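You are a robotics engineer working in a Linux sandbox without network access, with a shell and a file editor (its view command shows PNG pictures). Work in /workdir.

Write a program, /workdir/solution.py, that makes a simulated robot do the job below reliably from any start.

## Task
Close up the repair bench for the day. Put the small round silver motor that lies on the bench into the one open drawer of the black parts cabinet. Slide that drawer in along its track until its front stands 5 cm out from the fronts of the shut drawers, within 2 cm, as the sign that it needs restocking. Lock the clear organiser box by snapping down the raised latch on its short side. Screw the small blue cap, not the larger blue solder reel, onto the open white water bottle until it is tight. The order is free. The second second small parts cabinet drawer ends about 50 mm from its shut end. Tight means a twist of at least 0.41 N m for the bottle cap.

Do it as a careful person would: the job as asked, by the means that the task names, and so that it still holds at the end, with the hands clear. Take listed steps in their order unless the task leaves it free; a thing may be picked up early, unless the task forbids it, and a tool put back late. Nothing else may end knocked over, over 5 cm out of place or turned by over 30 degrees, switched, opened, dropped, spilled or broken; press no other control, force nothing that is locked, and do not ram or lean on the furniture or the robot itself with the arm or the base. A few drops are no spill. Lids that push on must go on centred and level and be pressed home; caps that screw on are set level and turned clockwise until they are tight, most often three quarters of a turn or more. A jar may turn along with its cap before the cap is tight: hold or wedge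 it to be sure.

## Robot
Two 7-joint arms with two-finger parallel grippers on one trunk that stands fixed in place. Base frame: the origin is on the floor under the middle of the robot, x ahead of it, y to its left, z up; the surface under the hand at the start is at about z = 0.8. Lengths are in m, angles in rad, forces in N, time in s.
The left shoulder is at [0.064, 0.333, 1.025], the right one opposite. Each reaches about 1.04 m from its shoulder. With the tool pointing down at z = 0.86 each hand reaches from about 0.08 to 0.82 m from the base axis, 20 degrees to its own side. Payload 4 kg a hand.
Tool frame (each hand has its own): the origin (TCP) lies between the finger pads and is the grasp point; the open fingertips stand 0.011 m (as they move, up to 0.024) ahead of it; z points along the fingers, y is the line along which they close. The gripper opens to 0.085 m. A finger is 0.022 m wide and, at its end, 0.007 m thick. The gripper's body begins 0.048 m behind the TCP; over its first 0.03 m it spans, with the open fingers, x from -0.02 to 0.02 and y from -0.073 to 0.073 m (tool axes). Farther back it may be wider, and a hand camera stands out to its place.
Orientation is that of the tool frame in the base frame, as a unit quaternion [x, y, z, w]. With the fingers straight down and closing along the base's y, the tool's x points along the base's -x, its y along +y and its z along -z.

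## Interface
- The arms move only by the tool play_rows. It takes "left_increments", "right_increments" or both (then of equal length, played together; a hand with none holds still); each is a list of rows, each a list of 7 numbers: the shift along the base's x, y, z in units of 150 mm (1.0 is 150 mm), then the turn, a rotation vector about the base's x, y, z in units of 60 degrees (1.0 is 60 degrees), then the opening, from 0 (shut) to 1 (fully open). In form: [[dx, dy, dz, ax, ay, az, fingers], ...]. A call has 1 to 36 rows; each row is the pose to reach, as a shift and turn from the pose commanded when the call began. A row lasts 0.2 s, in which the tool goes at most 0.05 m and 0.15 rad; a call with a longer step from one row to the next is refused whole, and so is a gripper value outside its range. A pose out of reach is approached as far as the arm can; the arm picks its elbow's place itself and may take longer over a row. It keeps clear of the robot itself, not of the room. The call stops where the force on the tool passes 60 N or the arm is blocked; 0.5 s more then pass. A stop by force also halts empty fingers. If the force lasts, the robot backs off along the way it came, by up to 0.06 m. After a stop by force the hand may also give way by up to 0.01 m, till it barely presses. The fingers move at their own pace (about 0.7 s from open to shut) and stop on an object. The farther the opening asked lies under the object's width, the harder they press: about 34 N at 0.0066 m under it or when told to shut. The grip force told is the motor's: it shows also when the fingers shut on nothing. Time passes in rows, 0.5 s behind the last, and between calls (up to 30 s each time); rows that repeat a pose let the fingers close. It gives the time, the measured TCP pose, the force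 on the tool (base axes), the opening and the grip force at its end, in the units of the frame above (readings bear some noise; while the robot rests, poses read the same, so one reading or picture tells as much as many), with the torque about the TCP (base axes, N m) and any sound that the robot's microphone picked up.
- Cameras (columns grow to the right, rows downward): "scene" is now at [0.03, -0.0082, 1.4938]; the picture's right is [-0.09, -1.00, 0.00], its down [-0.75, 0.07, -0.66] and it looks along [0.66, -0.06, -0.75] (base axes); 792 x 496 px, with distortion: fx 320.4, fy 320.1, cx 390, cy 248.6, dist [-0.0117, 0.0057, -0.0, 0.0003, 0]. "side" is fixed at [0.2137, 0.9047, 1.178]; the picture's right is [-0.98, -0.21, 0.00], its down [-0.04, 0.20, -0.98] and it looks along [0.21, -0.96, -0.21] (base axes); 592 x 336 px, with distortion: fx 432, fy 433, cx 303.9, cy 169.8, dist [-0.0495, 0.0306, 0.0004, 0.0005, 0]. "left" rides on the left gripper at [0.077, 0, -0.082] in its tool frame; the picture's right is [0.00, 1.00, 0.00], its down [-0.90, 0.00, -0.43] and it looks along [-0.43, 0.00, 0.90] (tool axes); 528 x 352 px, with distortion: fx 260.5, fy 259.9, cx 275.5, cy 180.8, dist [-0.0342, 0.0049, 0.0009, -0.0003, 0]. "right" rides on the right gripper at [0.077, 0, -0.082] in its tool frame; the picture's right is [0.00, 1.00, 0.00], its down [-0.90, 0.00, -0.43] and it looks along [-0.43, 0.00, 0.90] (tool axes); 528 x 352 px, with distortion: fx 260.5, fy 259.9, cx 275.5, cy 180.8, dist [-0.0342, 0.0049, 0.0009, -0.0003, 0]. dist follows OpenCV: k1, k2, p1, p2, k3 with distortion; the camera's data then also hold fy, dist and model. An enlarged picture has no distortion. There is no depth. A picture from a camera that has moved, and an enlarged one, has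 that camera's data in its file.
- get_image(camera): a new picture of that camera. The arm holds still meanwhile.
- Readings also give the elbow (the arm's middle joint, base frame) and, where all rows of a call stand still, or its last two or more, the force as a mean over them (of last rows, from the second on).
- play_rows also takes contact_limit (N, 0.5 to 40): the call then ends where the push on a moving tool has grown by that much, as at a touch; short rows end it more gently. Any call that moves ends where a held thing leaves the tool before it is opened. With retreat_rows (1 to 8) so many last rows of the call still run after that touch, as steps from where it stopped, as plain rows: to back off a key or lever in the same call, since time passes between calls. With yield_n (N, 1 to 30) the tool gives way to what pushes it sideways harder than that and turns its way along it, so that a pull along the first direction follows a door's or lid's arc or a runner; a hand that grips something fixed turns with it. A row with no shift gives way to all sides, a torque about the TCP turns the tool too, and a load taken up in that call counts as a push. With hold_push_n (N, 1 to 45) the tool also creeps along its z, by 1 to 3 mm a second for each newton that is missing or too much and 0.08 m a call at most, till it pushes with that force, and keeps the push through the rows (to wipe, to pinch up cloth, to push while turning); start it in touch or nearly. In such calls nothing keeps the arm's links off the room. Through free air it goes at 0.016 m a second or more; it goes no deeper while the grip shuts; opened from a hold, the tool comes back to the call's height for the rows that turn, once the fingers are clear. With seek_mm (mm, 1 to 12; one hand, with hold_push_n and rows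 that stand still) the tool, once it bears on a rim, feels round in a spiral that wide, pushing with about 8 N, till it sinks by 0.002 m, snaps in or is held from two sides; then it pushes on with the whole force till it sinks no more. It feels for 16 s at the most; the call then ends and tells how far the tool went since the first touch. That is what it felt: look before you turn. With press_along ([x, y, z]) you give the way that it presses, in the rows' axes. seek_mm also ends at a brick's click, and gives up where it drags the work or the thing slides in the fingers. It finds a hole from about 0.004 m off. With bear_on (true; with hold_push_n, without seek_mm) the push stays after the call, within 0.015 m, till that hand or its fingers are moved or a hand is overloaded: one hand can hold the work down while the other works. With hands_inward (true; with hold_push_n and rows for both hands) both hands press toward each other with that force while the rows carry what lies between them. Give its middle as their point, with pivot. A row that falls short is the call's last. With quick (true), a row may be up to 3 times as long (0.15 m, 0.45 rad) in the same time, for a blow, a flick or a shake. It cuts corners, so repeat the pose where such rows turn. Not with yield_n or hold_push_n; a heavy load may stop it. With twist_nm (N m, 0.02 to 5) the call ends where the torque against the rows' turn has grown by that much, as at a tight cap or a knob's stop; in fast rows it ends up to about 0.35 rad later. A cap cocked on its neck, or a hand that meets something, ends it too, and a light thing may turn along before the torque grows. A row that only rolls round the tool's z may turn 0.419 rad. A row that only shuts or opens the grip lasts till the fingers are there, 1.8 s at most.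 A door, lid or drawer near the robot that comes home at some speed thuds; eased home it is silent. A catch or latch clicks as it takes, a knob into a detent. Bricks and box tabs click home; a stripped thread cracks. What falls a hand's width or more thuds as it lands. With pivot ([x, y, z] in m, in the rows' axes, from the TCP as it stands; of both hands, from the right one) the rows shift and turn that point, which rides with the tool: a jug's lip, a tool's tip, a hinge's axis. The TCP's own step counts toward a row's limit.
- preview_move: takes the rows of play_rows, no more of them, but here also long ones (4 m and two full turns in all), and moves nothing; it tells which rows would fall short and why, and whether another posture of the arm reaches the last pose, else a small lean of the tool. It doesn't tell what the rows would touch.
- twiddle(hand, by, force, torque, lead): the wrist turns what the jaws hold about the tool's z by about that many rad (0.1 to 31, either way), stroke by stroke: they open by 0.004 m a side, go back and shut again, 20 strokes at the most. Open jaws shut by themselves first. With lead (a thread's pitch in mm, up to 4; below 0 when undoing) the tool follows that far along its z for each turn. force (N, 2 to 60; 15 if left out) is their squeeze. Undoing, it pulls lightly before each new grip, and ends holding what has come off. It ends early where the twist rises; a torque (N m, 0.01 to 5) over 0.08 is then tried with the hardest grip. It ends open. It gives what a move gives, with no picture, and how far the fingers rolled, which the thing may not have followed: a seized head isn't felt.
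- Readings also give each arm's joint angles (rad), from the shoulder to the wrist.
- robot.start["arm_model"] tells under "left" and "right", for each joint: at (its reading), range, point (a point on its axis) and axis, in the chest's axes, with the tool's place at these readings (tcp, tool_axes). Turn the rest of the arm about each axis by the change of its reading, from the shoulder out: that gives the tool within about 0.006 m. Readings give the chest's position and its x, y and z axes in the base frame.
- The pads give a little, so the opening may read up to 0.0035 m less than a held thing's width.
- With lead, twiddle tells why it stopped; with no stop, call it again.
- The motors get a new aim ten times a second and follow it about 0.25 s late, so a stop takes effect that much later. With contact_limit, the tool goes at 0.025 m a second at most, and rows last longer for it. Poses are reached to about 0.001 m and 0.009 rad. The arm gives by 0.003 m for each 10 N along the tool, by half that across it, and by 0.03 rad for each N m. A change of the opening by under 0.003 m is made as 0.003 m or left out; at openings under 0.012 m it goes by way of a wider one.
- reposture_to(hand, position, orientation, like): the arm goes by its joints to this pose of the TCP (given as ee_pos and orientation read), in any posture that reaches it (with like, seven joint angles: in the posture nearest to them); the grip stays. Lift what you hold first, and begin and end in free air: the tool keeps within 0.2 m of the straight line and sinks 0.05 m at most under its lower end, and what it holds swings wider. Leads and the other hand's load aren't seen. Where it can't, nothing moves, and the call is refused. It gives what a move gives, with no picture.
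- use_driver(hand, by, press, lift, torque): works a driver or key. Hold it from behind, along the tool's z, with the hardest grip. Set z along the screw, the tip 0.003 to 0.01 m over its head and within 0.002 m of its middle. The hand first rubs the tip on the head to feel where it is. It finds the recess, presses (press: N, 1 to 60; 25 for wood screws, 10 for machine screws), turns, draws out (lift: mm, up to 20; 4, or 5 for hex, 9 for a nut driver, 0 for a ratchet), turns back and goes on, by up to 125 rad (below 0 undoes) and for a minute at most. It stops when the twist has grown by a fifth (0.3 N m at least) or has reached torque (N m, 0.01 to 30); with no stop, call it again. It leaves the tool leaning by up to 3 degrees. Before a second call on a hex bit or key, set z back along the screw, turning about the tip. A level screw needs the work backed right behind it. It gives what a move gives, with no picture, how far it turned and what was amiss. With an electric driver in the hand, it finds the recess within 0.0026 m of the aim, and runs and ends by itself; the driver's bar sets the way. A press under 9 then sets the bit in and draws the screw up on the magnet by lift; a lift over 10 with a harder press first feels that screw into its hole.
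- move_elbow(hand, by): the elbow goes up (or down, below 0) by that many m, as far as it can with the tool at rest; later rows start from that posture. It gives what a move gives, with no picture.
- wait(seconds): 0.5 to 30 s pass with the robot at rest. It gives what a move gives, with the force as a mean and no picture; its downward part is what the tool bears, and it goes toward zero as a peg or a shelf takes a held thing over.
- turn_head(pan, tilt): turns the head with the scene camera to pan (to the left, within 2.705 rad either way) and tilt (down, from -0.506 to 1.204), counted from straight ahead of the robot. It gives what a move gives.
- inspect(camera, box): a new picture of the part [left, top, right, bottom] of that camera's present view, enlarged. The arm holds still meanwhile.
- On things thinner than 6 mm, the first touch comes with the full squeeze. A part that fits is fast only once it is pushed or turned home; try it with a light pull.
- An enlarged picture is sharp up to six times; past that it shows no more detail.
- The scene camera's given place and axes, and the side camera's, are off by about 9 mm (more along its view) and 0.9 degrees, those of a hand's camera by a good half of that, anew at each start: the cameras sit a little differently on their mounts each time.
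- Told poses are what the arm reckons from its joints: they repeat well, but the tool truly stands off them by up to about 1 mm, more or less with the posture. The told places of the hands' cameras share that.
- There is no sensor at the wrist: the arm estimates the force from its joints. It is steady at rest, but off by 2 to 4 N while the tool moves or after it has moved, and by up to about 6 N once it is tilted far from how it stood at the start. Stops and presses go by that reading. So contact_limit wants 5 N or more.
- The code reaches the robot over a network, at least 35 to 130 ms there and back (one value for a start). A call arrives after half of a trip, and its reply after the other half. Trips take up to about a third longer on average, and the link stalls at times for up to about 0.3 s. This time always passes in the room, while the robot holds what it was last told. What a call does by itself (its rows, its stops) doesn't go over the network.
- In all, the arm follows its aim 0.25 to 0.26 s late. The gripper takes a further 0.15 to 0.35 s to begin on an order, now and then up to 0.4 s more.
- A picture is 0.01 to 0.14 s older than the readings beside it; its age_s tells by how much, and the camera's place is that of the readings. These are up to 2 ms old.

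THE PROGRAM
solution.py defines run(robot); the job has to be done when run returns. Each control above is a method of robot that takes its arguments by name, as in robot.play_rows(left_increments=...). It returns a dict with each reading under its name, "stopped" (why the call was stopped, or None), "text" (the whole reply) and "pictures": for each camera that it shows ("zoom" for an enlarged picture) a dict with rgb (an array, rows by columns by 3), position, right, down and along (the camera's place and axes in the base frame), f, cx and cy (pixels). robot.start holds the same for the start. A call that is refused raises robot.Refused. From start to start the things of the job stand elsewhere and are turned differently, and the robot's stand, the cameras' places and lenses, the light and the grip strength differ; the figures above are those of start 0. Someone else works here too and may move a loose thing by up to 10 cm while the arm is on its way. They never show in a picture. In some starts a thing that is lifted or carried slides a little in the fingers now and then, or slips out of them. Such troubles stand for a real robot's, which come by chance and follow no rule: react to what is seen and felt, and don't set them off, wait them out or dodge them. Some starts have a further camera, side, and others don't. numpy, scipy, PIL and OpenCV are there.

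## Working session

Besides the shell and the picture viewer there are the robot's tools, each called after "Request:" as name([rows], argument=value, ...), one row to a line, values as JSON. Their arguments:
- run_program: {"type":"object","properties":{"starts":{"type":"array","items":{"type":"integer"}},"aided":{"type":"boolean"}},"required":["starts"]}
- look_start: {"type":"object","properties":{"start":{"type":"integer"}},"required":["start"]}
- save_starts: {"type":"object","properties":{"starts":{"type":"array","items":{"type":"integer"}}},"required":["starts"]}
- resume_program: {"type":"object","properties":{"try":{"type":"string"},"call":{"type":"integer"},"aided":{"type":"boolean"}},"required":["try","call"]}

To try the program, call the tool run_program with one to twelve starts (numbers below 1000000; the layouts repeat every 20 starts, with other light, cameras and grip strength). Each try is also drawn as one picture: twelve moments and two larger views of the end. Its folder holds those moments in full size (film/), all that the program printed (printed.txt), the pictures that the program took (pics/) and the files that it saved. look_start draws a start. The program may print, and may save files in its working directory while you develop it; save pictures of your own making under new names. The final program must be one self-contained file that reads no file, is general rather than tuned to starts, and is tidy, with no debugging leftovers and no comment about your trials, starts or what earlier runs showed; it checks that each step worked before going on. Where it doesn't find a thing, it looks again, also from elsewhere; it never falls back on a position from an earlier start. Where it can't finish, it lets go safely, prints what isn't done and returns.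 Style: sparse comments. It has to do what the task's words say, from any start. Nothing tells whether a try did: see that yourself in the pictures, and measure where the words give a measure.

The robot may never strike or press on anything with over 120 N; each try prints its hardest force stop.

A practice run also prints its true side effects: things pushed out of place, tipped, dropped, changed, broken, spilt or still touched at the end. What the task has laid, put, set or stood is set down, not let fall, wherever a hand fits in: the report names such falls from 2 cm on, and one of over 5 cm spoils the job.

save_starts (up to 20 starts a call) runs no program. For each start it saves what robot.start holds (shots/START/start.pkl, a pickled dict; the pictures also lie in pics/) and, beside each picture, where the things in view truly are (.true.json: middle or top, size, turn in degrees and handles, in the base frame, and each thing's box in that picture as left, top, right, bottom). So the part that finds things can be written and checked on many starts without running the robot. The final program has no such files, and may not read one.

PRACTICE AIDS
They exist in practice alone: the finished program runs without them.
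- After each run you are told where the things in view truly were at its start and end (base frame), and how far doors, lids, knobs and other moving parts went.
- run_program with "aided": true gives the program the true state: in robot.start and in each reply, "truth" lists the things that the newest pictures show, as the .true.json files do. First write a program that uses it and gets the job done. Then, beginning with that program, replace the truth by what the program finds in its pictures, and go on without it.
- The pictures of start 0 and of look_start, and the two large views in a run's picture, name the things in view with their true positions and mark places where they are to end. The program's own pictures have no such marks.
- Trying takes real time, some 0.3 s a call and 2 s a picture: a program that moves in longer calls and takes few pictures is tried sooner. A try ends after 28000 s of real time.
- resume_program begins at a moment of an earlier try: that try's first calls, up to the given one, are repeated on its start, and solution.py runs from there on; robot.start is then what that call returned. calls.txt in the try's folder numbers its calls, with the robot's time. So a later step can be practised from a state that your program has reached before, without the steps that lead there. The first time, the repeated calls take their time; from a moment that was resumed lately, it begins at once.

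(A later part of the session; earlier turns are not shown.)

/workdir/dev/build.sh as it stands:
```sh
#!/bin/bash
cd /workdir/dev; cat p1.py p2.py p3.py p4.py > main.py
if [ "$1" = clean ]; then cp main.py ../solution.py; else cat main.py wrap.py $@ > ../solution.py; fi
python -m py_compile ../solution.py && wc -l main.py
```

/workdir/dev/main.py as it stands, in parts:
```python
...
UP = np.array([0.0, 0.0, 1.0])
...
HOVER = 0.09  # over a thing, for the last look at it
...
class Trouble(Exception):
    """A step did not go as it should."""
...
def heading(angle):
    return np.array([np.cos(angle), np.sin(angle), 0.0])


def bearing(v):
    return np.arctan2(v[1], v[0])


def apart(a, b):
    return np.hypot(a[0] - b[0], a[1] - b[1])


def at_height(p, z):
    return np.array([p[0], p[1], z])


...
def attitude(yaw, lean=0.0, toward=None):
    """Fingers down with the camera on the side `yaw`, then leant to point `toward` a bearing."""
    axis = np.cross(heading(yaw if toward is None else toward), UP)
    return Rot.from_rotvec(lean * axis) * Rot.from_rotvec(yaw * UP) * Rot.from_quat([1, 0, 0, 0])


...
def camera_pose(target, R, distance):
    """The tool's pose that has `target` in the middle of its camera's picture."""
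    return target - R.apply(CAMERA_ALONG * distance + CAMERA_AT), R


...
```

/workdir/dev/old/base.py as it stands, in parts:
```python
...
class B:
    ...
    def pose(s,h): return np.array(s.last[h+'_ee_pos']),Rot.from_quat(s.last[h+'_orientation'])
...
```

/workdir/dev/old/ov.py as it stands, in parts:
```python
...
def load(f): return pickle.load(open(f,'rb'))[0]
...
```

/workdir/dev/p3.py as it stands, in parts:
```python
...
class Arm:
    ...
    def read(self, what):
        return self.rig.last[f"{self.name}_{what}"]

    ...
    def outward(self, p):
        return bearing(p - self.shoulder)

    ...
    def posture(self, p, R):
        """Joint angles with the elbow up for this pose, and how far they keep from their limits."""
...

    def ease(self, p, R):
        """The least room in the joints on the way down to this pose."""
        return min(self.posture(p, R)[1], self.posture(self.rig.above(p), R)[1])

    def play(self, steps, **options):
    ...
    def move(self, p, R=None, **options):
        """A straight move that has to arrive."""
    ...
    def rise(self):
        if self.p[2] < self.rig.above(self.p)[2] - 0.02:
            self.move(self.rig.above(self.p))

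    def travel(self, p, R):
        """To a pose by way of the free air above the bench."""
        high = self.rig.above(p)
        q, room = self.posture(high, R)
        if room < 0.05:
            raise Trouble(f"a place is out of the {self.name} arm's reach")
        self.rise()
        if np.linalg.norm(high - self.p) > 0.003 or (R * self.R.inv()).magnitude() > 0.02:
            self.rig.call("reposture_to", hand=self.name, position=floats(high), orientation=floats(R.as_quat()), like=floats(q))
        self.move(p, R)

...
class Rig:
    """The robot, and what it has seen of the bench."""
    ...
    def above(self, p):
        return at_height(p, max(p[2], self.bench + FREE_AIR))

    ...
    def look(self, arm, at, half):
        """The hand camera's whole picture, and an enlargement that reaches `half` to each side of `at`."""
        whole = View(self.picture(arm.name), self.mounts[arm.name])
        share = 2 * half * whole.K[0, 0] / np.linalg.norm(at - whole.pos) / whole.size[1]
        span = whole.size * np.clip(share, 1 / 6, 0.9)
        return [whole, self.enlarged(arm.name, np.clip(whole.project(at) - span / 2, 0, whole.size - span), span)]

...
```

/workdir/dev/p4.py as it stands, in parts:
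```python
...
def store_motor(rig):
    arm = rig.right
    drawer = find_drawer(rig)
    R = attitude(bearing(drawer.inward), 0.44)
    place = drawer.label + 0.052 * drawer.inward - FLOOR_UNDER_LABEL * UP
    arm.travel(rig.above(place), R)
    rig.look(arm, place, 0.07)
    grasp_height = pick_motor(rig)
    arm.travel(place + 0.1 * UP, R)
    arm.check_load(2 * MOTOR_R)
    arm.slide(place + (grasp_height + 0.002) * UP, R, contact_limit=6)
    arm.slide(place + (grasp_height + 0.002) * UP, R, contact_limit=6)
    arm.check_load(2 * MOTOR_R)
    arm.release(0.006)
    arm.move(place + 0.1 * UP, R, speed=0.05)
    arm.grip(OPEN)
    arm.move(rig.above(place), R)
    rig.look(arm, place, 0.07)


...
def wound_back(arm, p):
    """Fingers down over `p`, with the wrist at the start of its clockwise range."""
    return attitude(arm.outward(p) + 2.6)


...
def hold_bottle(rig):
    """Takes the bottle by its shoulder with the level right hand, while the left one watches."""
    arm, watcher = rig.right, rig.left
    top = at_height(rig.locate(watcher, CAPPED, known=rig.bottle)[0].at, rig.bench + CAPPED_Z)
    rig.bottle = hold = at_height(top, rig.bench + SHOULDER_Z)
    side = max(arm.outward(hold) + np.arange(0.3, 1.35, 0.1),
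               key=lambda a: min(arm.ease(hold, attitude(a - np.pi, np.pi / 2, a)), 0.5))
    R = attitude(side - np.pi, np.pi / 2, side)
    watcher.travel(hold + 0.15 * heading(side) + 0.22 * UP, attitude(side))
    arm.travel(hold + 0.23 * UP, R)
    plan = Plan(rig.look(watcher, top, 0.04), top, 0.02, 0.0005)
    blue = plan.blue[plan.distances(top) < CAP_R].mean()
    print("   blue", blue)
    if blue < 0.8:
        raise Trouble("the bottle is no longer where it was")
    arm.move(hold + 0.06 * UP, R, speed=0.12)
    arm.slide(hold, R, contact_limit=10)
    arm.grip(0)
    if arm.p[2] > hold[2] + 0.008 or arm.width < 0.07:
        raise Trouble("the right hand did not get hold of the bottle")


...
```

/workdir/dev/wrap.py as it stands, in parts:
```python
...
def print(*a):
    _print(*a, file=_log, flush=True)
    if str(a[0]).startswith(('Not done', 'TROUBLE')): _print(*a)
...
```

Request:
run_program(starts=[20,41,42], aided=true)

```text
start 20: the program ran to its end; ended at 481 s after 251 calls; force stops 0; side effects: none; picture: runs/016_start20/film.png
truly, at the start (base frame, m): rumble motor middle [0.375, 0.052, 0.81], turned -94.0 degrees; second second small parts cabinet drawer inside top [0.787, -0.282, 0.958], turned -90.0 degrees; second second small parts cabinet drawer middle [0.785, -0.282, 0.975], slid to 0.1248 (shut 0.0, open 0.125); organiser latch middle [0.597, 0.315, 0.845], turned to 80.0 degrees (shut 0.0, open 80.0); water bottle middle [0.442, 0.17, 0.914], turned -103.0 degrees; bottle cap middle [0.32, -0.04, 0.808], turned -90.0 degrees; spray bottle trigger middle [0.615, -0.438, 1.025], turned to -0.0 degrees (shut 0.0, open 20.0); circuit board middle [0.53, -0.09, 0.809], turned -90.0 degrees; rear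 cover middle [0.53, -0.23, 0.808], turned -101.0 degrees
truly, at the end (base frame, m): rumble motor middle [0.858, -0.281, 0.968], turned 1.0 degrees; second second small parts cabinet drawer inside top [0.86, -0.282, 0.958], turned -90.0 degrees; second second small parts cabinet drawer middle [0.858, -0.282, 0.975], slid to 0.0519 (shut 0.0, open 0.125); organiser latch middle [0.597, 0.326, 0.833], turned to -0.0 degrees (shut 0.0, open 80.0); water bottle middle [0.442, 0.17, 0.914], turned -105.0 degrees; spray bottle trigger middle [0.615, -0.438, 1.025], turned to -0.0 degrees (shut 0.0, open 20.0); spray bottle middle [0.615, -0.475, 0.935], turned -90.0 degrees; flex film bag middle [0.559, 0.482, 0.841], its own corners [[0.534, 0.519, 0.842], [0.538, 0.442, 0.837], [0.577, 0.452, 0.842], [0.586, 0.516, 0.841]], 100% lying open; direction pad middle [0.527, 0.552, 0.806], turned -90.0 degrees; flex film bag middle [0.566, 0.473, 0.84], its own corners [[0.531, 0.524, 0.841], [0.534, 0.427, 0.835], [0.598, 0.424, 0.841], [0.602, 0.517, 0.837]], 100% lying open; repair ticket middle [0.5, -0.48, 0.8], turned -90.0 degrees; direction pad middle [0.544, 0.526, 0.806], turned -65.0 degrees; organiser lid middle [0.587, 0.447, 0.849], turned to -0.0 degrees (shut 0.0, open 185.0); tested stamp middle [0.5, -0.385, 0.838], turned 0.0 degrees; compartment divider middle [0.54, 0.391, 0.821], turned -90.0 degrees; boot-shaped trigger middle [0.58, 0.433, 0.824], turned -90.0 degrees
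truly, parts that move: second second small parts cabinet drawer slides from 0 (shut) to 125 (open) mm: 124.8 at the start, 51.9 to 124.8 on the way, 51.9 at the end; organiser latch turns from 0 (shut) to 80 (open) degrees: 80 at the start, -0 to 80 on the way, -0 at the end; spray bottle trigger turns from 0 (shut) to 20 (open) degrees: -0 at the start, -0 to -0 on the way, -0 at the end; organiser lid turns from 0 (shut) to 185 (open) degrees: -0 at the start, -0 to -0 on the way, -0 at the end; top second small parts cabinet drawer slides from 0 (shut) to 125 (open) mm: 0 at the start, 0 to 0 on the way, 0 at the end; top left small parts cabinet drawer slides from 0 (shut) to 125 (open) mm: 0 at the start, 0 to 0 on the way, 0 at the end; top third small parts cabinet drawer slides from 0 (shut) to 125 (open) mm: 0 at the start, 0 to 0 on the way, 0 at the end; second left small parts cabinet drawer slides from 0 (shut) to 125 (open) mm: 0 at the start, 0 to 0 on the way, 0 at the end

start 41: the program ran to its end; ended at 426 s after 230 calls; force stops 0; side effects: none; picture: runs/016_start41/film.png
truly, at the start (base frame, m): rumble motor middle [0.423, -0.067, 0.81], turned -151.0 degrees; second second small parts cabinet drawer inside top [0.787, -0.232, 0.958], turned -90.0 degrees; second second small parts cabinet drawer middle [0.785, -0.232, 0.975], slid to 0.1248 (shut 0.0, open 0.125); organiser latch middle [0.597, 0.365, 0.845], turned to 80.0 degrees (shut 0.0, open 80.0); water bottle middle [0.555, 0.224, 0.914], turned -167.0 degrees; bottle cap middle [0.32, 0.01, 0.808], turned -90.0 degrees; spray bottle trigger middle [0.615, -0.388, 1.025], turned to -0.0 degrees (shut 0.0, open 20.0); circuit board middle [0.53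, -0.04, 0.809], turned -90.0 degrees; rear cover middle [0.53, -0.18, 0.808], turned -101.0 degrees
truly, at the end (base frame, m): rumble motor middle [0.831, -0.245, 0.968], turned 171.0 degrees; second second small parts cabinet drawer middle [0.859, -0.232, 0.975], slid to 0.0506 (shut 0.0, open 0.125); organiser latch middle [0.597, 0.376, 0.833], turned to -0.0 degrees (shut 0.0, open 80.0); water bottle middle [0.555, 0.223, 0.914], turned -168.0 degrees; spray bottle trigger middle [0.615, -0.388, 1.025], turned to -0.0 degrees (shut 0.0, open 20.0); flex film bag middle [0.559, 0.532, 0.841], its own corners [[0.534, 0.569, 0.842], [0.538, 0.492, 0.837], [0.577, 0.502, 0.842], [0.586, 0.566, 0.841]], 100% lying open; compartment divider middle [0.54, 0.557, 0.821], turned -90.0 degrees; flex film bag middle [0.566, 0.523, 0.84], its own corners [[0.531, 0.574, 0.841], [0.534, 0.477, 0.835], [0.598, 0.474, 0.841], [0.602, 0.567, 0.837]], 100% lying open; direction pad middle [0.527, 0.602, 0.806], turned -90.0 degrees; organiser lid middle [0.587, 0.497, 0.849], turned to -0.0 degrees (shut 0.0, open 185.0); direction pad middle [0.544, 0.576, 0.806], turned -65.0 degrees; spray bottle middle [0.615, -0.425, 0.935], turned -90.0 degrees; compartment divider middle [0.54, 0.441, 0.821], turned -90.0 degrees; repair ticket middle [0.5, -0.43, 0.8], turned -90.0 degrees; boot-shaped trigger middle [0.58, 0.483, 0.824], turned -90.0 degrees; glossy ribbed trigger middle [0.58, 0.457, 0.834], turned -90.0 degrees
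truly, parts that move: second second small parts cabinet drawer slides from 0 (shut) to 125 (open) mm: 124.8 at the start, 50.6 to 124.8 on the way, 50.6 at the end; organiser latch turns from 0 (shut) to 80 (open) degrees: 80 at the start, -0 to 80 on the way, -0 at the end; spray bottle trigger turns from 0 (shut) to 20 (open) degrees: -0 at the start, -0 to -0 on the way, -0 at the end; organiser lid turns from 0 (shut) to 185 (open) degrees: -0 at the start, -0 to -0 on the way, -0 at the end; top second small parts cabinet drawer slides from 0 (shut) to 125 (open) mm: 0 at the start, 0 to 0 on the way, 0 at the end; top third small parts cabinet drawer slides from 0 (shut) to 125 (open) mm: 0 at the start, 0 to 0 on the way, 0 at the end; top left small parts cabinet drawer slides from 0 (shut) to 125 (open) mm: 0 at the start, 0 to 0 on the way, 0 at the end; second third small parts cabinet drawer slides from 0 (shut) to 125 (open) mm: 0 at the start, 0 to 0 on the way, 0 at the end
TROUBLE a place is out of the left arm's reach ['cap_bottle:907', 'tighten_cap:891', 'hold_bottle:856', 'travel:486']
TROUBLE a place is out of the left arm's reach ['cap_bottle:907', 'tighten_cap:891', 'hold_bottle:856', 'travel:486']
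TROUBLE a place is out of the left arm's reach ['cap_bottle:907', 'tighten_cap:891', 'hold_bottle:856', 'travel:486']
Not done: cap_bottle: a place is out of the left arm's reach

start 42: the program ran to its end; ended at 448 s after 252 calls; force stops 0; side effects: none; picture: runs/016_start42/film.png
truly, at the start (base frame, m): rumble motor middle [0.465, -0.201, 0.81], turned 159.0 degrees; second second small parts cabinet drawer inside top [0.837, -0.232, 0.958], turned -90.0 degrees; second second small parts cabinet drawer middle [0.835, -0.232, 0.975], slid to 0.1248 (shut 0.0, open 0.125); organiser latch middle [0.647, 0.365, 0.845], turned to 80.0 degrees (shut 0.0, open 80.0); water bottle middle [0.413, 0.336, 0.914], turned 168.0 degrees; bottle cap middle [0.37, 0.01, 0.808], turned -90.0 degrees
truly, at the end (base frame, m): rumble motor middle [0.465, -0.201, 0.81], turned 159.0 degrees; second second small parts cabinet drawer middle [0.911, -0.232, 0.975], slid to 0.0485 (shut 0.0, open 0.125); organiser latch middle [0.647, 0.365, 0.845], turned to 80.0 degrees (shut 0.0, open 80.0); water bottle middle [0.415, 0.336, 0.914], turned 167.0 degrees; bottle cap middle [0.415, 0.336, 1.024], turned 138.0 degrees; spray bottle trigger middle [0.665, -0.388, 1.025], turned to -0.0 degrees (shut 0.0, open 20.0); flex film bag middle [0.609, 0.532, 0.841], its own corners [[0.584, 0.569, 0.842], [0.588, 0.492, 0.837], [0.627, 0.502, 0.842], [0.636, 0.566, 0.841]], 100% lying open; compartment divider middle [0.59, 0.557, 0.821], turned -90.0 degrees; flex film bag middle [0.616, 0.523, 0.84], its own corners [[0.581, 0.574, 0.841], [0.584, 0.477, 0.835], [0.648, 0.474, 0.841], [0.652, 0.567, 0.837]], 100% lying open; direction pad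 middle [0.577, 0.602, 0.806], turned -90.0 degrees; direction pad middle [0.594, 0.576, 0.806], turned -65.0 degrees; organiser lid middle [0.637, 0.497, 0.849], turned to -0.0 degrees (shut 0.0, open 185.0); compartment divider middle [0.59, 0.441, 0.821], turned -90.0 degrees; repair ticket middle [0.55, -0.43, 0.8], turned -90.0 degrees; spray bottle middle [0.665, -0.425, 0.935], turned -90.0 degrees; glossy ribbed trigger middle [0.63, 0.457, 0.834], turned -90.0 degrees
truly, parts that move: second second small parts cabinet drawer slides from 0 (shut) to 125 (open) mm: 124.8 at the start, 48.5 to 124.8 on the way, 48.5 at the end; organiser latch turns from 0 (shut) to 80 (open) degrees: 80 at the start, 80 to 80 on the way, 80 at the end; spray bottle trigger turns from 0 (shut) to 20 (open) degrees: -0 at the start, -0 to -0 on the way, -0 at the end; organiser lid turns from 0 (shut) to 185 (open) degrees: -0 at the start, -0 to -0 on the way, -0 at the end; top second small parts cabinet drawer slides from 0 (shut) to 125 (open) mm: 0 at the start, 0 to 0 on the way, 0 at the end; top left small parts cabinet drawer slides from 0 (shut) to 125 (open) mm: 0 at the start, 0 to 0 on the way, 0 at the end; top third small parts cabinet drawer slides from 0 (shut) to 125 (open) mm: 0 at the start, 0 to 0 on the way, 0 at the end; second left small parts cabinet drawer slides from 0 (shut) to 125 (open) mm: 0 at the start, 0 to 0 on the way, 0 at the end
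TROUBLE there is no room for the left hand ['lock_box:689', 'g:962', 'roomiest:640']
TROUBLE there is no room for the left hand ['lock_box:689', 'g:962', 'roomiest:640']
TROUBLE there is no room for the left hand ['lock_box:689', 'g:962', 'roomiest:640']
Not done: lock_box: there is no room for the left hand
TROUBLE a place is out of the right arm's reach ['store_motor:755', 'travel:486']
TROUBLE a place is out of the right arm's reach ['store_motor:755', 'travel:486']
TROUBLE a place is out of the right arm's reach ['store_motor:755', 'travel:486']
Not done: store_motor: a place is out of the right arm's reach
```

```bash
cd /workdir/runs; grep -v "spot\|see_latch" 016_start20/log.txt | cut -c1-200; echo; grep -v "see_latch\|look" 016_start42/log.txt | cut -c1-200 | grep -v "neck"; grep -A40 "STEP cap_bottle" 016_start41/log.txt | grep "t=\|fit" | grep -v look| cut -c1-200
```

```text
STEP get_ready t=0
   calibrate [-0.0042 -0.0034  0.0073 -0.0029  0.0053  0.0056] 0.8003
   calibrate [-0.0004  0.0017  0.0033 -0.0063 -0.0007  0.    ] 0.8013
   look left locate t=98.8
STEP lock_box t=105
   look left locate t=111.3
   roomiest [0.5966 0.3055 0.8468] z [ 0.  0. -1.] x [-0.0042  1.      0.    ] gap 0.106
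   look left lock_box t=126.5
   t=130 play_ l {'contact_limit': 15} p=[0.5965 0.3058 0.8471] w=0.0 F=[-0.3, -0.3, 0.9] Tz=0.03 q7=-1.62 click 
   look left locate t=144.5
STEP store_motor t=154
   see_cabinet [ 0.8171 -0.3536  0.944 ]
   look right measure t=166.1
   see_drawer None
   look right measure t=170.2
   see_drawer None
   look right measure t=180.5
   see_drawer None
   look right measure t=186.0
   see_drawer None
   look right measure t=193.3
   see_drawer Drawer(label=array([ 0.7089, -0.2818,  1.0042]), inward=array([1.    , 0.0012, 0.    ]), out=np.float64(0.12279026539311966))
   look right store_motor t=199.9
   look right locate t=206.1
   roomiest [0.3746 0.0555 0.828 ] z [ 0.  0. -1.] x [-0.0324 -0.9995  0.    ] gap 0.035
   look right pick_motor t=216.8
   t=225 play_ r {'contact_limit': 10} p=[0.3744 0.0556 0.8273] w=0.036 F=[0.5, -0.1, 0.4] Tz=0.1 q7=-2.47  
   t=243 play_ r {'contact_limit': 6} p=[ 0.7611 -0.2818  0.9983] w=0.02 F=[-0.9, 0.2, -1.2] Tz=0.13 q7=-0.105  stopped in row 2 (right hand): the force on the tool changed by as much as was asked; th
   t=244 play_ r {'contact_limit': 6} p=[ 0.7614 -0.2818  0.9984] w=0.02 F=[-1.4, 0.6, -0.5] Tz=0.04 q7=-0.105  stopped in row 2 (right hand): the force on the tool changed by as much as was asked; th
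   look right store_motor t=255.9
STEP set_drawer t=261
   look right measure t=269.0
   see_drawer None
   look right measure t=272.7
   see_drawer None
   look right measure t=282.4
   see_drawer Drawer(label=array([ 0.7098, -0.2821,  1.0051]), inward=array([1.    , 0.0016, 0.    ]), out=np.float64(0.124061356960003))
   t=303 play_ r {'contact_limit': 25} p=[ 0.7458 -0.282   1.    ] w=0.0 F=[-0.1, 1.6, -0.9] Tz=-0.45 q7=-2.525  
   look right measure t=314.9
   see_drawer None
   look right measure t=318.7
   see_drawer None
   look right measure t=328.5
   see_drawer Drawer(label=array([ 0.7827, -0.2819,  1.0043]), inward=array([ 1.    , -0.0033,  0.    ]), out=np.float64(0.05168793003282453))
STEP cap_bottle t=336
   look left locate t=343.0
   look left centre_on_neck t=346.6
   look left centre_on_neck t=358.9
   fit_circle [0.4424 0.1708 1.0099] r=0.0167 guess [0.4424 0.1704 1.0108]
   fit_circle [0.4425 0.1709 1.0099] r=0.0167 guess [0.4424 0.1708 1.0099]
   look left locate t=370.5
   roomiest [ 0.32   -0.0394  0.8271] z [ 0.  0. -1.] x [0.9995 0.0322 0.    ] gap 0.123
   look left pick_cap t=376.7
   fit_circle [ 0.3214 -0.0395  0.8168] r=0.0164 guess [ 0.32   -0.0394  0.8168]
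   t=382 play_ l {'contact_limit': 10} p=[ 0.3212 -0.0395  0.8274] w=0.0493 F=[-0.2, -0.2, 0.3] Tz=0.05 q7=-1.002  
   look left pick_cap t=384.6
   look left start_cap t=393.8
   fit_circle [0.4423 0.1711 1.0108] r=0.0167 guess [0.4424 0.1709 1.0108]
   look left start_cap t=393.8
   t=397 play_ l {'contact_limit': 6} p=[0.4426 0.1706 1.0551] w=0.0333 F=[-0.7, -0.1, 0.6] Tz=-0.08 q7=-2.576  stopped in row 1 (left hand): the force on the tool changed by as much as was asked; the
   t=402 play_ l {'hold_push_n': 8} p=[0.443  0.1696 1.0449] w=0.0333 F=[-1.0, -0.5, 8.2] Tz=0.07 q7=-0.286  
   look left locate t=411.5
   look left hold_bottle t=425.6
   blue 0.9799429
   t=432 play_ r {'contact_limit': 10} p=[0.4422 0.171  0.9685] w=0.0851 F=[-1.3, 0.5, 1.4] Tz=-0.28 q7=-0.211  
   look left tighten_cap t=438.1
   fit_circle [0.4422 0.1709 1.0328] r=0.0165 guess [0.442  0.1706 1.0328]
   t=443 play_ l {'contact_limit': 10} p=[0.4425 0.1714 1.0417] w=0.0493 F=[0.0, 1.6, 1.5] Tz=0.03 q7=-2.562  
   t=446 wait l {} p=[0.4414 0.171  1.0424] w=0.0333 F=[-2.7, -1.8, 2.0] Tz=0.02 q7=-2.562  
   t=451 play_ l {'twist_nm': 0.35, 'hold_push_n': 5} p=[0.4429 0.1701 1.0412] w=0.0333 F=[0.7, -1.6, 7.0] Tz=0.03 q7=-0.468  
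   t=453 play_ l {'twist_nm': 0.35, 'hold_push_n': 5} p=[0.443  0.1699 1.041 ] w=0.0333 F=[-1.4, 0.1, 0.6] Tz=-0.37 q7=-0.03  stopped in row 6 (left hand): the torque grew by the amount asked; the com
   t=454 wait l {} p=[0.4428 0.1698 1.0409] w=0.0333 F=[-0.7, 0.2, 0.1] Tz=-0.37 q7=-0.031  
   t=456 wait l {} p=[0.4428 0.17   1.0409] w=0.0333 F=[0.3, -0.6, -0.1] Tz=0.5 q7=0.005  
   t=458 wait l {} p=[0.4428 0.17   1.0409] w=0.0333 F=[0.2, -0.4, -0.8] Tz=0.55 q7=0.059  
   t=460 wait l {} p=[0.4429 0.1699 1.0409] w=0.0333 F=[0.1, -0.3, 0.2] Tz=0.67 q7=0.113  
   t=461 wait l {} p=[0.4429 0.1699 1.0409] w=0.0333 F=[0.1, -0.1, 0.2] Tz=0.64 q7=0.115  
   t=464 wait l {} p=[0.4429 0.1699 1.0409] w=0.0493 F=[-1.7, 1.4, -0.1] Tz=0.09 q7=0.133  
   twist 0.55

STEP get_ready t=0
   calibrate [ 0.0002  0.0004 -0.008   0.0038 -0.0031 -0.0062] 0.7994
   calibrate [-0.0018 -0.0012  0.004  -0.001   0.0033  0.0026] 0.7985
STEP lock_box t=101
   spot organiser box 0.33 [0.624 0.474 0.845] yaw 1.58
   spot organiser box 0.39 [0.636 0.5   0.845] yaw 1.58
TROUBLE there is no room for the left hand ['lock_box:689', 'g:962', 'roomiest:640']
STEP lock_box t=116
   spot organiser box 0.33 [0.624 0.474 0.845] yaw 1.58
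   spot organiser box 0.37 [0.638 0.5   0.845] yaw 1.58
TROUBLE there is no room for the left hand ['lock_box:689', 'g:962', 'roomiest:640']
STEP lock_box t=132
   spot organiser box 0.33 [0.624 0.474 0.845] yaw 1.58
   spot organiser box 0.38 [0.636 0.5   0.845] yaw 1.58
TROUBLE there is no room for the left hand ['lock_box:689', 'g:962', 'roomiest:640']
Not done: lock_box: there is no room for the left hand
STEP store_motor t=148
   see_cabinet [ 0.8406 -0.2381  0.952 ]
   see_drawer None
   see_drawer None
   see_drawer Drawer(label=array([ 0.7622, -0.23  ,  1.0031]), inward=array([1.    , 0.0004, 0.    ]), out=np.float64(0.12581588106277816))
TROUBLE a place is out of the right arm's reach ['store_motor:755', 'travel:486']
STEP store_motor t=180
   see_drawer None
   see_drawer None
   see_drawer Drawer(label=array([ 0.7608, -0.2296,  1.0048]), inward=array([1.    , 0.0007, 0.    ]), out=np.float64(0.12493284985445796))
TROUBLE a place is out of the right arm's reach ['store_motor:755', 'travel:486']
STEP store_motor t=207
   see_drawer None
   see_drawer None
   see_drawer Drawer(label=array([ 0.7616, -0.2299,  1.0039]), inward=array([1.    , 0.0018, 0.    ]), out=np.float64(0.12567308526215057))
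TROUBLE a place is out of the right arm's reach ['store_motor:755', 'travel:486']
Not done: store_motor: a place is out of the right arm's reach
STEP set_drawer t=234
   see_drawer None
   see_drawer None
   see_drawer Drawer(label=array([ 0.7613, -0.2299,  1.004 ]), inward=array([1.    , 0.0007, 0.    ]), out=np.float64(0.12547901930021227))
   t=271 play_ r {'contact_limit': 25} p=[ 0.7985 -0.2299  0.9988] w=0.0 F=[0.3, 2.8, -0.6] Tz=-0.45 q7=-2.602  
   see_drawer None
   see_drawer None
   see_drawer Drawer(label=array([ 0.8389, -0.23  ,  1.0037]), inward=array([ 1.    , -0.0029,  0.    ]), out=np.float64(0.04915028805225476))
STEP cap_bottle t=301
   fit_circle [0.4136 0.336  1.012 ] r=0.0176 guess [0.4136 0.336  1.009 ]
   fit_circle [0.4133 0.3368 1.012 ] r=0.0169 guess [0.4136 0.336  1.012 ]
   spot cap 1.00 [ 0.3686 -0.0025  0.807 ] yaw 0.00
   spot cap 1.00 [0.372  0.0113 0.807 ] yaw 0.00
   roomiest [0.372  0.0113 0.8252] z [ 0.  0. -1.] x [0.9812 0.1932 0.    ] gap 0.215
   fit_circle [0.3705 0.0098 0.815 ] r=0.0168 guess [0.372  0.0113 0.815 ]
   t=346 play_ l {'contact_limit': 10} p=[0.3701 0.0096 0.826 ] w=0.0493 F=[0.2, -0.3, -0.5] Tz=0.22 q7=-0.995  
   fit_circle [0.4138 0.3359 1.012 ] r=0.0169 guess [0.4136 0.336  1.012 ]
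   t=362 play_ l {'contact_limit': 6} p=[0.414  0.336  1.0428] w=0.0329 F=[1.7, 1.0, 1.0] Tz=0.24 q7=-2.569  
   t=367 play_ l {'hold_push_n': 8} p=[0.4137 0.3359 1.0385] w=0.0333 F=[-1.2, -0.7, 6.2] Tz=0.2 q7=-0.22  
   spot capped bottle 1.00 [0.4137 0.3359 1.027 ] yaw 0.00
   blue 0.9986109
   t=395 play_ r {'contact_limit': 10} p=[0.413  0.3364 0.9675] w=0.0851 F=[-3.2, 3.5, 1.6] Tz=-0.23 q7=-0.271  
   fit_circle [0.4157 0.3349 1.031 ] r=0.0169 guess [0.4137 0.3359 1.031 ]
   t=408 play_ l {'contact_limit': 10} p=[0.4158 0.3362 1.0399] w=0.0493 F=[1.8, -0.8, 1.4] Tz=0.22 q7=-2.574  
   t=411 wait l {} p=[0.4154 0.3355 1.0405] w=0.0333 F=[1.0, -1.7, 0.3] Tz=0.15 q7=-2.585  
   t=416 play_ l {'twist_nm': 0.35, 'hold_push_n': 5} p=[0.4139 0.3356 1.0391] w=0.0333 F=[-1.8, -1.1, 0.4] Tz=-0.09 q7=-0.473  stopped in row 23 (left hand): the torque grew by the amount asked; the 
   t=417 wait l {} p=[0.4142 0.3356 1.0391] w=0.0333 F=[-1.5, -1.0, 0.4] Tz=-0.12 q7=-0.473  
   t=419 wait l {} p=[0.4142 0.3359 1.0391] w=0.0333 F=[0.8, -0.6, 0.9] Tz=0.58 q7=-0.436  
   t=421 wait l {} p=[0.4142 0.336  1.0391] w=0.0333 F=[1.1, -1.2, 0.0] Tz=0.71 q7=-0.382  
   t=423 wait l {} p=[0.4142 0.3362 1.0389] w=0.0333 F=[0.7, -0.7, -0.7] Tz=0.71 q7=-0.332  
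   t=425 wait l {} p=[0.4142 0.3361 1.0389] w=0.0333 F=[-0.5, -1.7, -1.4] Tz=0.77 q7=-0.272  
   t=427 wait l {} p=[0.414  0.3361 1.039 ] w=0.0333 F=[-0.7, -2.0, -0.3] Tz=0.79 q7=-0.211  
   t=428 wait l {} p=[0.414  0.3362 1.039 ] w=0.0333 F=[-0.8, -1.9, -0.5] Tz=0.76 q7=-0.213  
   t=430 wait l {} p=[0.4148 0.3352 1.0391] w=0.0493 F=[1.1, -1.6, 0.4] Tz=0.18 q7=-0.188  
   twist 0.5800000000000001
STEP cap_bottle t=323
   fit_circle [0.5545 0.2231 1.0121] r=0.0168 guess [0.554  0.2232 1.0109]
   fit_circle [0.5555 0.2241 1.0121] r=0.0168 guess [0.5545 0.2231 1.0121]
   fit_circle [0.3203 0.0104 0.8169] r=0.0166 guess [0.3213 0.01   0.8169]
   t=370 play_ l {'contact_limit': 10} p=[0.3204 0.0107 0.8273] w=0.0501 F=[-0.7, -0.4, 0.8] Tz=-0.03 q7=-1.005  
   fit_circle [0.5545 0.223  1.0121] r=0.0168 guess [0.5545 0.2231 1.0121]
   t=385 play_ l {'contact_limit': 6} p=[0.5549 0.2227 1.0551] w=0.0333 F=[-1.6, -1.9, 0.0] Tz=0.18 q7=-2.574  stopped in row 1 (left hand): the force on the tool changed by as much as was asked; the 
   t=391 play_ l {'hold_push_n': 8} p=[0.5551 0.2232 1.0446] w=0.0333 F=[-0.4, 0.4, 8.7] Tz=-0.05 q7=-0.361  
STEP cap_bottle t=406
STEP cap_bottle t=416
```

```bash
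cd /workdir; python - <<'E'
import json,glob
for s in range(20):
    T={}
    for f in glob.glob(f'shots/{s}/pics/*.true.json'):
        d=json.load(open(f))
        for t in (d if isinstance(d,list) else d.get('things',d)): T[t['name']]=t
    g=lambda n,k='centre': T[n][k] if n in T else None
    print(s,'bottle',g('water bottle'),'cap',g('bottle cap'),'motor',g('rumble motor'),g('rumble motor','yaw'),'latch',g('organiser latch','pivot'),'drawer',g('second second small parts cabinet drawer'))
E
```

```text
0 bottle [0.442, 0.17, 0.914] cap [0.32, -0.04, 0.808] motor [0.375, 0.052, 0.81] -94.0 latch [0.597, 0.328, 0.846] drawer [0.785, -0.282, 0.975]
1 bottle [0.555, 0.224, 0.914] cap [0.32, 0.01, 0.808] motor [0.423, -0.067, 0.81] -151.0 latch [0.597, 0.378, 0.846] drawer [0.785, -0.232, 0.975]
2 bottle [0.413, 0.336, 0.914] cap [0.37, 0.01, 0.808] motor [0.465, -0.201, 0.81] 159.0 latch [0.647, 0.378, 0.846] drawer [0.835, -0.232, 0.975]
3 bottle [0.568, 0.185, 0.914] cap [0.37, -0.04, 0.808] motor [0.327, 0.058, 0.81] 28.0 latch [0.647, 0.328, 0.846] drawer [0.835, -0.281, 0.975]
4 bottle [0.334, 0.083, 0.914] cap [0.32, -0.04, 0.808] motor [0.39, -0.138, 0.81] 153.0 latch [0.597, 0.328, 0.846] drawer [0.785, -0.282, 0.975]
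5 bottle [0.491, 0.156, 0.914] cap [0.32, -0.04, 0.808] motor [0.401, -0.424, 0.81] -145.0 latch [0.597, 0.328, 0.846] drawer [0.785, -0.281, 0.975]
6 bottle [0.276, 0.333, 0.914] cap [0.32, -0.04, 0.808] motor [0.473, -0.034, 0.81] -178.0 latch [0.597, 0.328, 0.846] drawer [0.785, -0.281, 0.975]
7 bottle [0.537, 0.161, 0.914] cap [0.37, -0.04, 0.808] motor [0.334, -0.257, 0.81] -65.0 latch None drawer [0.835, -0.282, 0.975]
8 bottle [0.349, 0.118, 0.914] cap [0.32, -0.09, 0.808] motor [0.285, -0.424, 0.81] -167.0 latch [0.597, 0.278, 0.846] drawer [0.785, -0.332, 0.975]
9 bottle [0.378, 0.007, 0.914] cap [0.27, -0.04, 0.808] motor [0.239, -0.392, 0.81] 90.0 latch [0.547, 0.328, 0.846] drawer [0.735, -0.282, 0.975]
10 bottle [0.36, 0.169, 0.914] cap [0.32, -0.09, 0.808] motor [0.331, -0.014, 0.81] -40.0 latch [0.597, 0.278, 0.846] drawer [0.785, -0.332, 0.975]
11 bottle [0.384, 0.163, 0.914] cap [0.37, -0.09, 0.808] motor [0.471, -0.286, 0.81] -62.0 latch [0.647, 0.278, 0.846] drawer [0.835, -0.332, 0.975]
12 bottle [0.392, 0.288, 0.914] cap [0.32, -0.04, 0.808] motor [0.26, -0.242, 0.81] -90.0 latch [0.597, 0.328, 0.846] drawer [0.785, -0.282, 0.975]
13 bottle [0.413, 0.264, 0.914] cap [0.37, 0.01, 0.808] motor [0.273, -0.317, 0.81] 180.0 latch [0.647, 0.378, 0.846] drawer [0.835, -0.232, 0.975]
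14 bottle [0.299, 0.052, 0.914] cap [0.32, -0.04, 0.808] motor [0.363, -0.248, 0.81] 169.0 latch [0.597, 0.328, 0.846] drawer [0.785, -0.282, 0.975]
15 bottle [0.389, 0.325, 0.914] cap [0.37, -0.04, 0.808] motor [0.382, -0.306, 0.81] -31.0 latch [0.647, 0.328, 0.846] drawer [0.835, -0.281, 0.975]
16 bottle [0.428, 0.095, 0.914] cap [0.32, -0.04, 0.808] motor [0.373, -0.02, 0.81] 58.0 latch [0.597, 0.328, 0.846] drawer [0.785, -0.282, 0.975]
17 bottle [0.342, 0.012, 0.914] cap [0.27, -0.09, 0.808] motor [0.224, -0.063, 0.81] 157.0 latch [0.547, 0.278, 0.846] drawer [0.735, -0.332, 0.975]
18 bottle [0.249, 0.24, 0.914] cap [0.32, -0.04, 0.808] motor [0.249, -0.229, 0.81] 165.0 latch [0.597, 0.328, 0.846] drawer [0.785, -0.282, 0.975]
19 bottle [0.309, 0.046, 0.914] cap [0.37, -0.04, 0.808] motor [0.404, -0.254, 0.81] 151.0 latch [0.647, 0.328, 0.846] drawer [0.835, -0.282, 0.975]
```

```bash
cd /workdir/dev; python - <<'E'
p=open('p3.py').read()
p=p.replace('''    def ease(self, p, R):
        """The least room in the joints on the way down to this pose."""
        return min(self.posture(p, R)[1], self.posture(self.rig.above(p), R)[1])
''','''    def aloft(self, p, R):
        """The place in free air over `p`, drawn in if it would be out of reach."""
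        high = self.rig.above(p)
        places = (high - back * heading(self.outward(p)) for back in (0, 0.02, 0.04, 0.06))
        return next((place for place in places if self.posture(place, R)[1] > 0.2), high)

    def ease(self, p, R):
        """The least room in the joints on the way down to this pose."""
        return min(self.posture(p, R)[1], self.posture(self.aloft(p, R), R)[1])

    def easiest(self, poses):
        """The first of the poses that leaves the joints ample room, or else the one that leaves most."""
        return max(poses, key=lambda pose: min(self.ease(*pose), 0.5))
''')
p=p.replace('''            self.move(self.rig.above(self.p))
''','''            self.move(self.aloft(self.p, self.R))
''')
p=p.replace('''        high = self.rig.above(p)
        q, room = self.posture(high, R)
        if room < 0.05:
            raise Trouble(f"a place is out of the {self.name} arm's reach")
        self.rise()
''','''        if self.ease(p, R) < 0.05:
            raise Trouble(f"a place is out of the {self.name} arm's reach")
        self.rise()
        high = self.aloft(p, R)
        q = self.posture(high, R)[0]
''')
open('p3.py','w').write(p)
p=open('p4.py').read()
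p=p.replace('''    side = max(arm.outward(hold) + np.arange(0.3, 1.35, 0.1),
               key=lambda a: min(arm.ease(hold, attitude(a - np.pi, np.pi / 2, a)), 0.5))
    R = attitude(side - np.pi, np.pi / 2, side)
    watcher.travel(hold + 0.15 * heading(side) + 0.22 * UP, attitude(side))
''','''    R = arm.easiest([(hold, attitude(a - np.pi, np.pi / 2, a)) for a in arm.outward(hold) + np.arange(0.3, 1.35, 0.1)])[1]
    beyond = bearing(R.apply(UP)) + np.array([0, 0.4, -0.4, 0.8, -0.8])
    watcher.travel(*watcher.easiest([(hold + 0.18 * heading(a) + 0.18 * UP, attitude(a)) for a in beyond]))
''')
p=p.replace('''    arm.travel(rig.above(place), R)
    rig.look(arm, place, 0.07)
''','''    arm.travel(arm.aloft(place, R), R)
    rig.look(arm, place, 0.07)
''').replace('''    arm.move(rig.above(place), R)
''','''    arm.move(arm.aloft(place, R), R)
''')
open('p4.py','w').write(p)
E
./build.sh
cat > reach.py <<'E'
import pickle,numpy as np,sys
from main import *
np.set_printoptions(precision=2,suppress=True,linewidth=170)
class Rb: pass
rb=Rb(); rb.start=pickle.load(open('/workdir/shots/0/start.pkl','rb')); rig=Rig(rb); L,Rr=rig.left,rig.right
print('latch')
for x in (0.5,0.55,0.6,0.65,0.7,0.75):
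    print(x,np.array([min(L.ease(np.array([x,y,z]),attitude(np.pi/2)) for z in (0.846,0.916)) for y in (0.2,0.25,0.3,0.35,0.4,0.45)]))
print('drawer: place, push, views')
for x in (0.66,0.71,0.76):
  for y in (-0.33,-0.28,-0.23):
    lab=np.array([x,y,1.004]); place=lab+[0.052,0,-0.046]; R=attitude(0,0.44); R2=attitude(0,1.2)
    t=lab+[0.06,0,0]
    print(x,y,np.array([Rr.ease(place+0.1*UP,R),Rr.ease(lab+[-0.06,0,0],R2),Rr.ease(lab+[0.04,0,0],R2)]),Rr.aloft(place,R)-place,
      np.array([Rr.ease(at_height(t-0.28*heading(turn),0.8+h),attitude(0.6*turn,1.05)) for turn,h in ((-0.45, 0.36), (-0.1, 0.34), (0.2, 0.4), (0.05, 0.47), (-0.28, 0.44), (-0.6, 0.46))]))
print('bottle: overhead, wound, opp, hold, hover, watcher')
for x in (0.22,0.3,0.4,0.5,0.57,0.63):
  for y in (-0.08,0.0,0.15,0.33,0.42):
    b=np.array([x,y,1.032]); hold=at_height(b,0.968)
    lean = np.clip(1.5 * (apart(b, L.shoulder) - 0.1), 0, 0.44)
    e=[L.ease(*camera_pose(at_height(b, 0.85), attitude(L.outward(b), lean), 0.45))]
    e+=[L.ease(b+HOVER*UP,Rot.from_rotvec(-t*UP)*wound_back(L,b)) for t in (0,np.pi)]
    R = Rr.easiest([(hold, attitude(a - np.pi, np.pi / 2, a)) for a in Rr.outward(hold) + np.arange(0.3, 1.35, 0.1)])[1]
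    e+=[Rr.ease(hold,R),Rr.ease(hold+0.23*UP,R)]
    beyond = bearing(R.apply(UP)) + np.array([0, 0.4, -0.4, 0.8, -0.8])
    w=L.easiest([(hold + 0.18 * heading(a) + 0.18 * UP, attitude(a)) for a in beyond]); e+=[L.ease(*w)]
    print(x,y,np.array(e),'side %.2f'%bearing(R.apply(UP)),'w %.2f'%(bearing(w[0]-hold)-bearing(R.apply(UP))), 'wrist', (hold-R.apply([0,0,0.31]))[:2])
E
timeout 500 python reach.py
```

```text
943 main.py
latch
0.5 [0.38 0.39 0.4  0.4  0.39 0.38]
0.55 [0.3  0.32 0.33 0.33 0.32 0.31]
0.6 [0.24 0.22 0.23 0.23 0.22 0.25]
0.65 [0.22 0.24 0.25 0.2  0.24 0.22]
0.7 [-1 -1 -1 -1 -1 -1]
0.75 [-1 -1 -1 -1 -1 -1]
drawer: place, push, views
0.66 -0.33 [ 0.76 -0.08 -0.08] [0.   0.   0.18] [0.44 0.17 0.38 0.56 0.54 0.75]
0.66 -0.28 [ 0.75 -0.01  0.01] [0.   0.   0.18] [0.53 0.2  0.35 0.56 0.6  0.67]
0.66 -0.23 [0.72 0.07 0.12] [0.   0.   0.18] [0.64 0.26 0.34 0.58 0.67 0.6 ]
0.71 -0.33 [ 0.48 -0.08 -0.08] [0.   0.   0.18] [0.51 0.24 0.44 0.61 0.6  0.85]
0.71 -0.28 [0.47 0.   0.03] [0.   0.   0.18] [0.6  0.27 0.41 0.61 0.66 0.77]
0.71 -0.23 [0.42 0.1  0.15] [0.   0.   0.18] [0.71 0.33 0.41 0.64 0.73 0.69]
0.76 -0.33 [ 0.23 -0.08 -0.08] [-0.02 -0.    0.18] [0.6  0.33 0.52 0.69 0.68 0.93]
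0.76 -0.28 [0.21 0.01 0.05] [-0.02 -0.    0.18] [0.69 0.36 0.5  0.69 0.74 0.84]
0.76 -0.23 [0.35 0.12 0.19] [-0.04 -0.01  0.18] [0.79 0.42 0.49 0.71 0.81 0.76]
bottle: overhead, wound, opp, hold, hover, watcher
0.22 -0.08 [0.82 0.4  0.4  0.19 0.09 0.43] side 2.12 w 0.40 wrist [ 0.38 -0.34]
0.22 0.0 [0.74 0.45 0.45 0.29 0.23 0.43] side 2.13 w 0.80 wrist [ 0.39 -0.26]
0.22 0.15 [0.5  0.44 0.44 0.47 0.47 0.38] side 2.16 w -0.80 wrist [ 0.39 -0.11]
0.22 0.33 [0.38 0.37 0.37 0.56 0.67 0.43] side 1.74 w -0.80 wrist [0.27 0.02]
0.22 0.42 [0.41 0.39 0.39 0.62 0.85 0.43] side 1.77 w -0.40 wrist [0.28 0.12]
0.3 -0.08 [0.82 0.35 0.35 0.26 0.2  0.43] side 1.82 w 0.80 wrist [ 0.38 -0.38]
0.3 0.0 [0.81 0.42 0.43 0.33 0.29 0.43] side 1.95 w -0.40 wrist [ 0.42 -0.29]
0.3 0.15 [0.6  0.46 0.46 0.49 0.58 0.43] side 1.92 w -0.80 wrist [ 0.4  -0.14]
0.3 0.33 [0.49 0.44 0.44 0.63 0.74 0.43] side 1.63 w 0.00 wrist [0.32 0.02]
0.3 0.42 [0.52 0.45 0.45 0.63 0.87 0.43] side 1.67 w 0.40 wrist [0.33 0.11]
0.4 -0.08 [0.81 0.25 0.25 0.34 0.3  0.41] side 1.65 w 0.00 wrist [ 0.42 -0.39]
0.4 0.0 [0.82 0.36 0.36 0.44 0.43 0.43] side 1.68 w 0.00 wrist [ 0.43 -0.31]
0.4 0.15 [0.77 0.44 0.44 0.54 0.65 0.43] side 1.66 w 0.00 wrist [ 0.43 -0.16]
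0.4 0.33 [0.68 0.46 0.46 0.62 0.84 0.43] side 1.50 w 0.40 wrist [0.38 0.02]
0.4 0.42 [0.7  0.45 0.45 0.64 0.91 0.43] side 1.55 w 0.80 wrist [0.39 0.11]
0.5 -0.08 [0.76 0.06 0.07 0.47 0.47 0.35] side 1.43 w 0.40 wrist [ 0.46 -0.39]
0.5 0.0 [0.8  0.2  0.2  0.51 0.6  0.39] side 1.45 w 0.40 wrist [ 0.46 -0.31]
0.5 0.15 [0.82 0.35 0.35 0.55 0.66 0.43] side 1.34 w 0.80 wrist [ 0.43 -0.15]
0.5 0.33 [0.82 0.4  0.4  0.63 0.88 0.42] side 1.39 w 0.80 wrist [0.44 0.03]
0.5 0.42 [0.82 0.39 0.39 0.68 0.94 0.4 ] side 1.45 w 0.80 wrist [0.46 0.11]
0.57 -0.08 [ 0.69 -1.   -1.    0.52  0.62  0.3 ] side 1.27 w 0.80 wrist [ 0.48 -0.38]
0.57 0.0 [0.76 0.01 0.01 0.5  0.61 0.34] side 1.18 w 0.80 wrist [ 0.45 -0.29]
0.57 0.15 [0.81 0.23 0.23 0.63 0.74 0.37] side 1.16 w 0.80 wrist [ 0.45 -0.13]
0.57 0.33 [0.82 0.3  0.3  0.65 0.93 0.37] side 1.32 w 0.80 wrist [0.49 0.03]
0.57 0.42 [0.82 0.28 0.28 0.54 0.83 0.3 ] side 1.28 w 0.80 wrist [0.48 0.12]
0.63 -0.08 [ 0.43 -1.   -1.    0.55  0.66  0.06] side 1.02 w 0.80 wrist [ 0.47 -0.34]
0.63 0.0 [ 0.68 -1.   -1.    0.57  0.68  0.18] side 1.03 w 0.80 wrist [ 0.47 -0.27]
0.63 0.15 [0.77 0.09 0.09 0.62 0.84 0.27] side 1.11 w 0.80 wrist [ 0.49 -0.13]
0.63 0.33 [0.79 0.2  0.2  0.68 0.92 0.27] side 1.26 w 0.80 wrist [0.54 0.03]
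0.63 0.42 [0.78 0.19 0.19 0.6  0.62 0.16] side 1.23 w 0.80 wrist [0.53 0.13]
```

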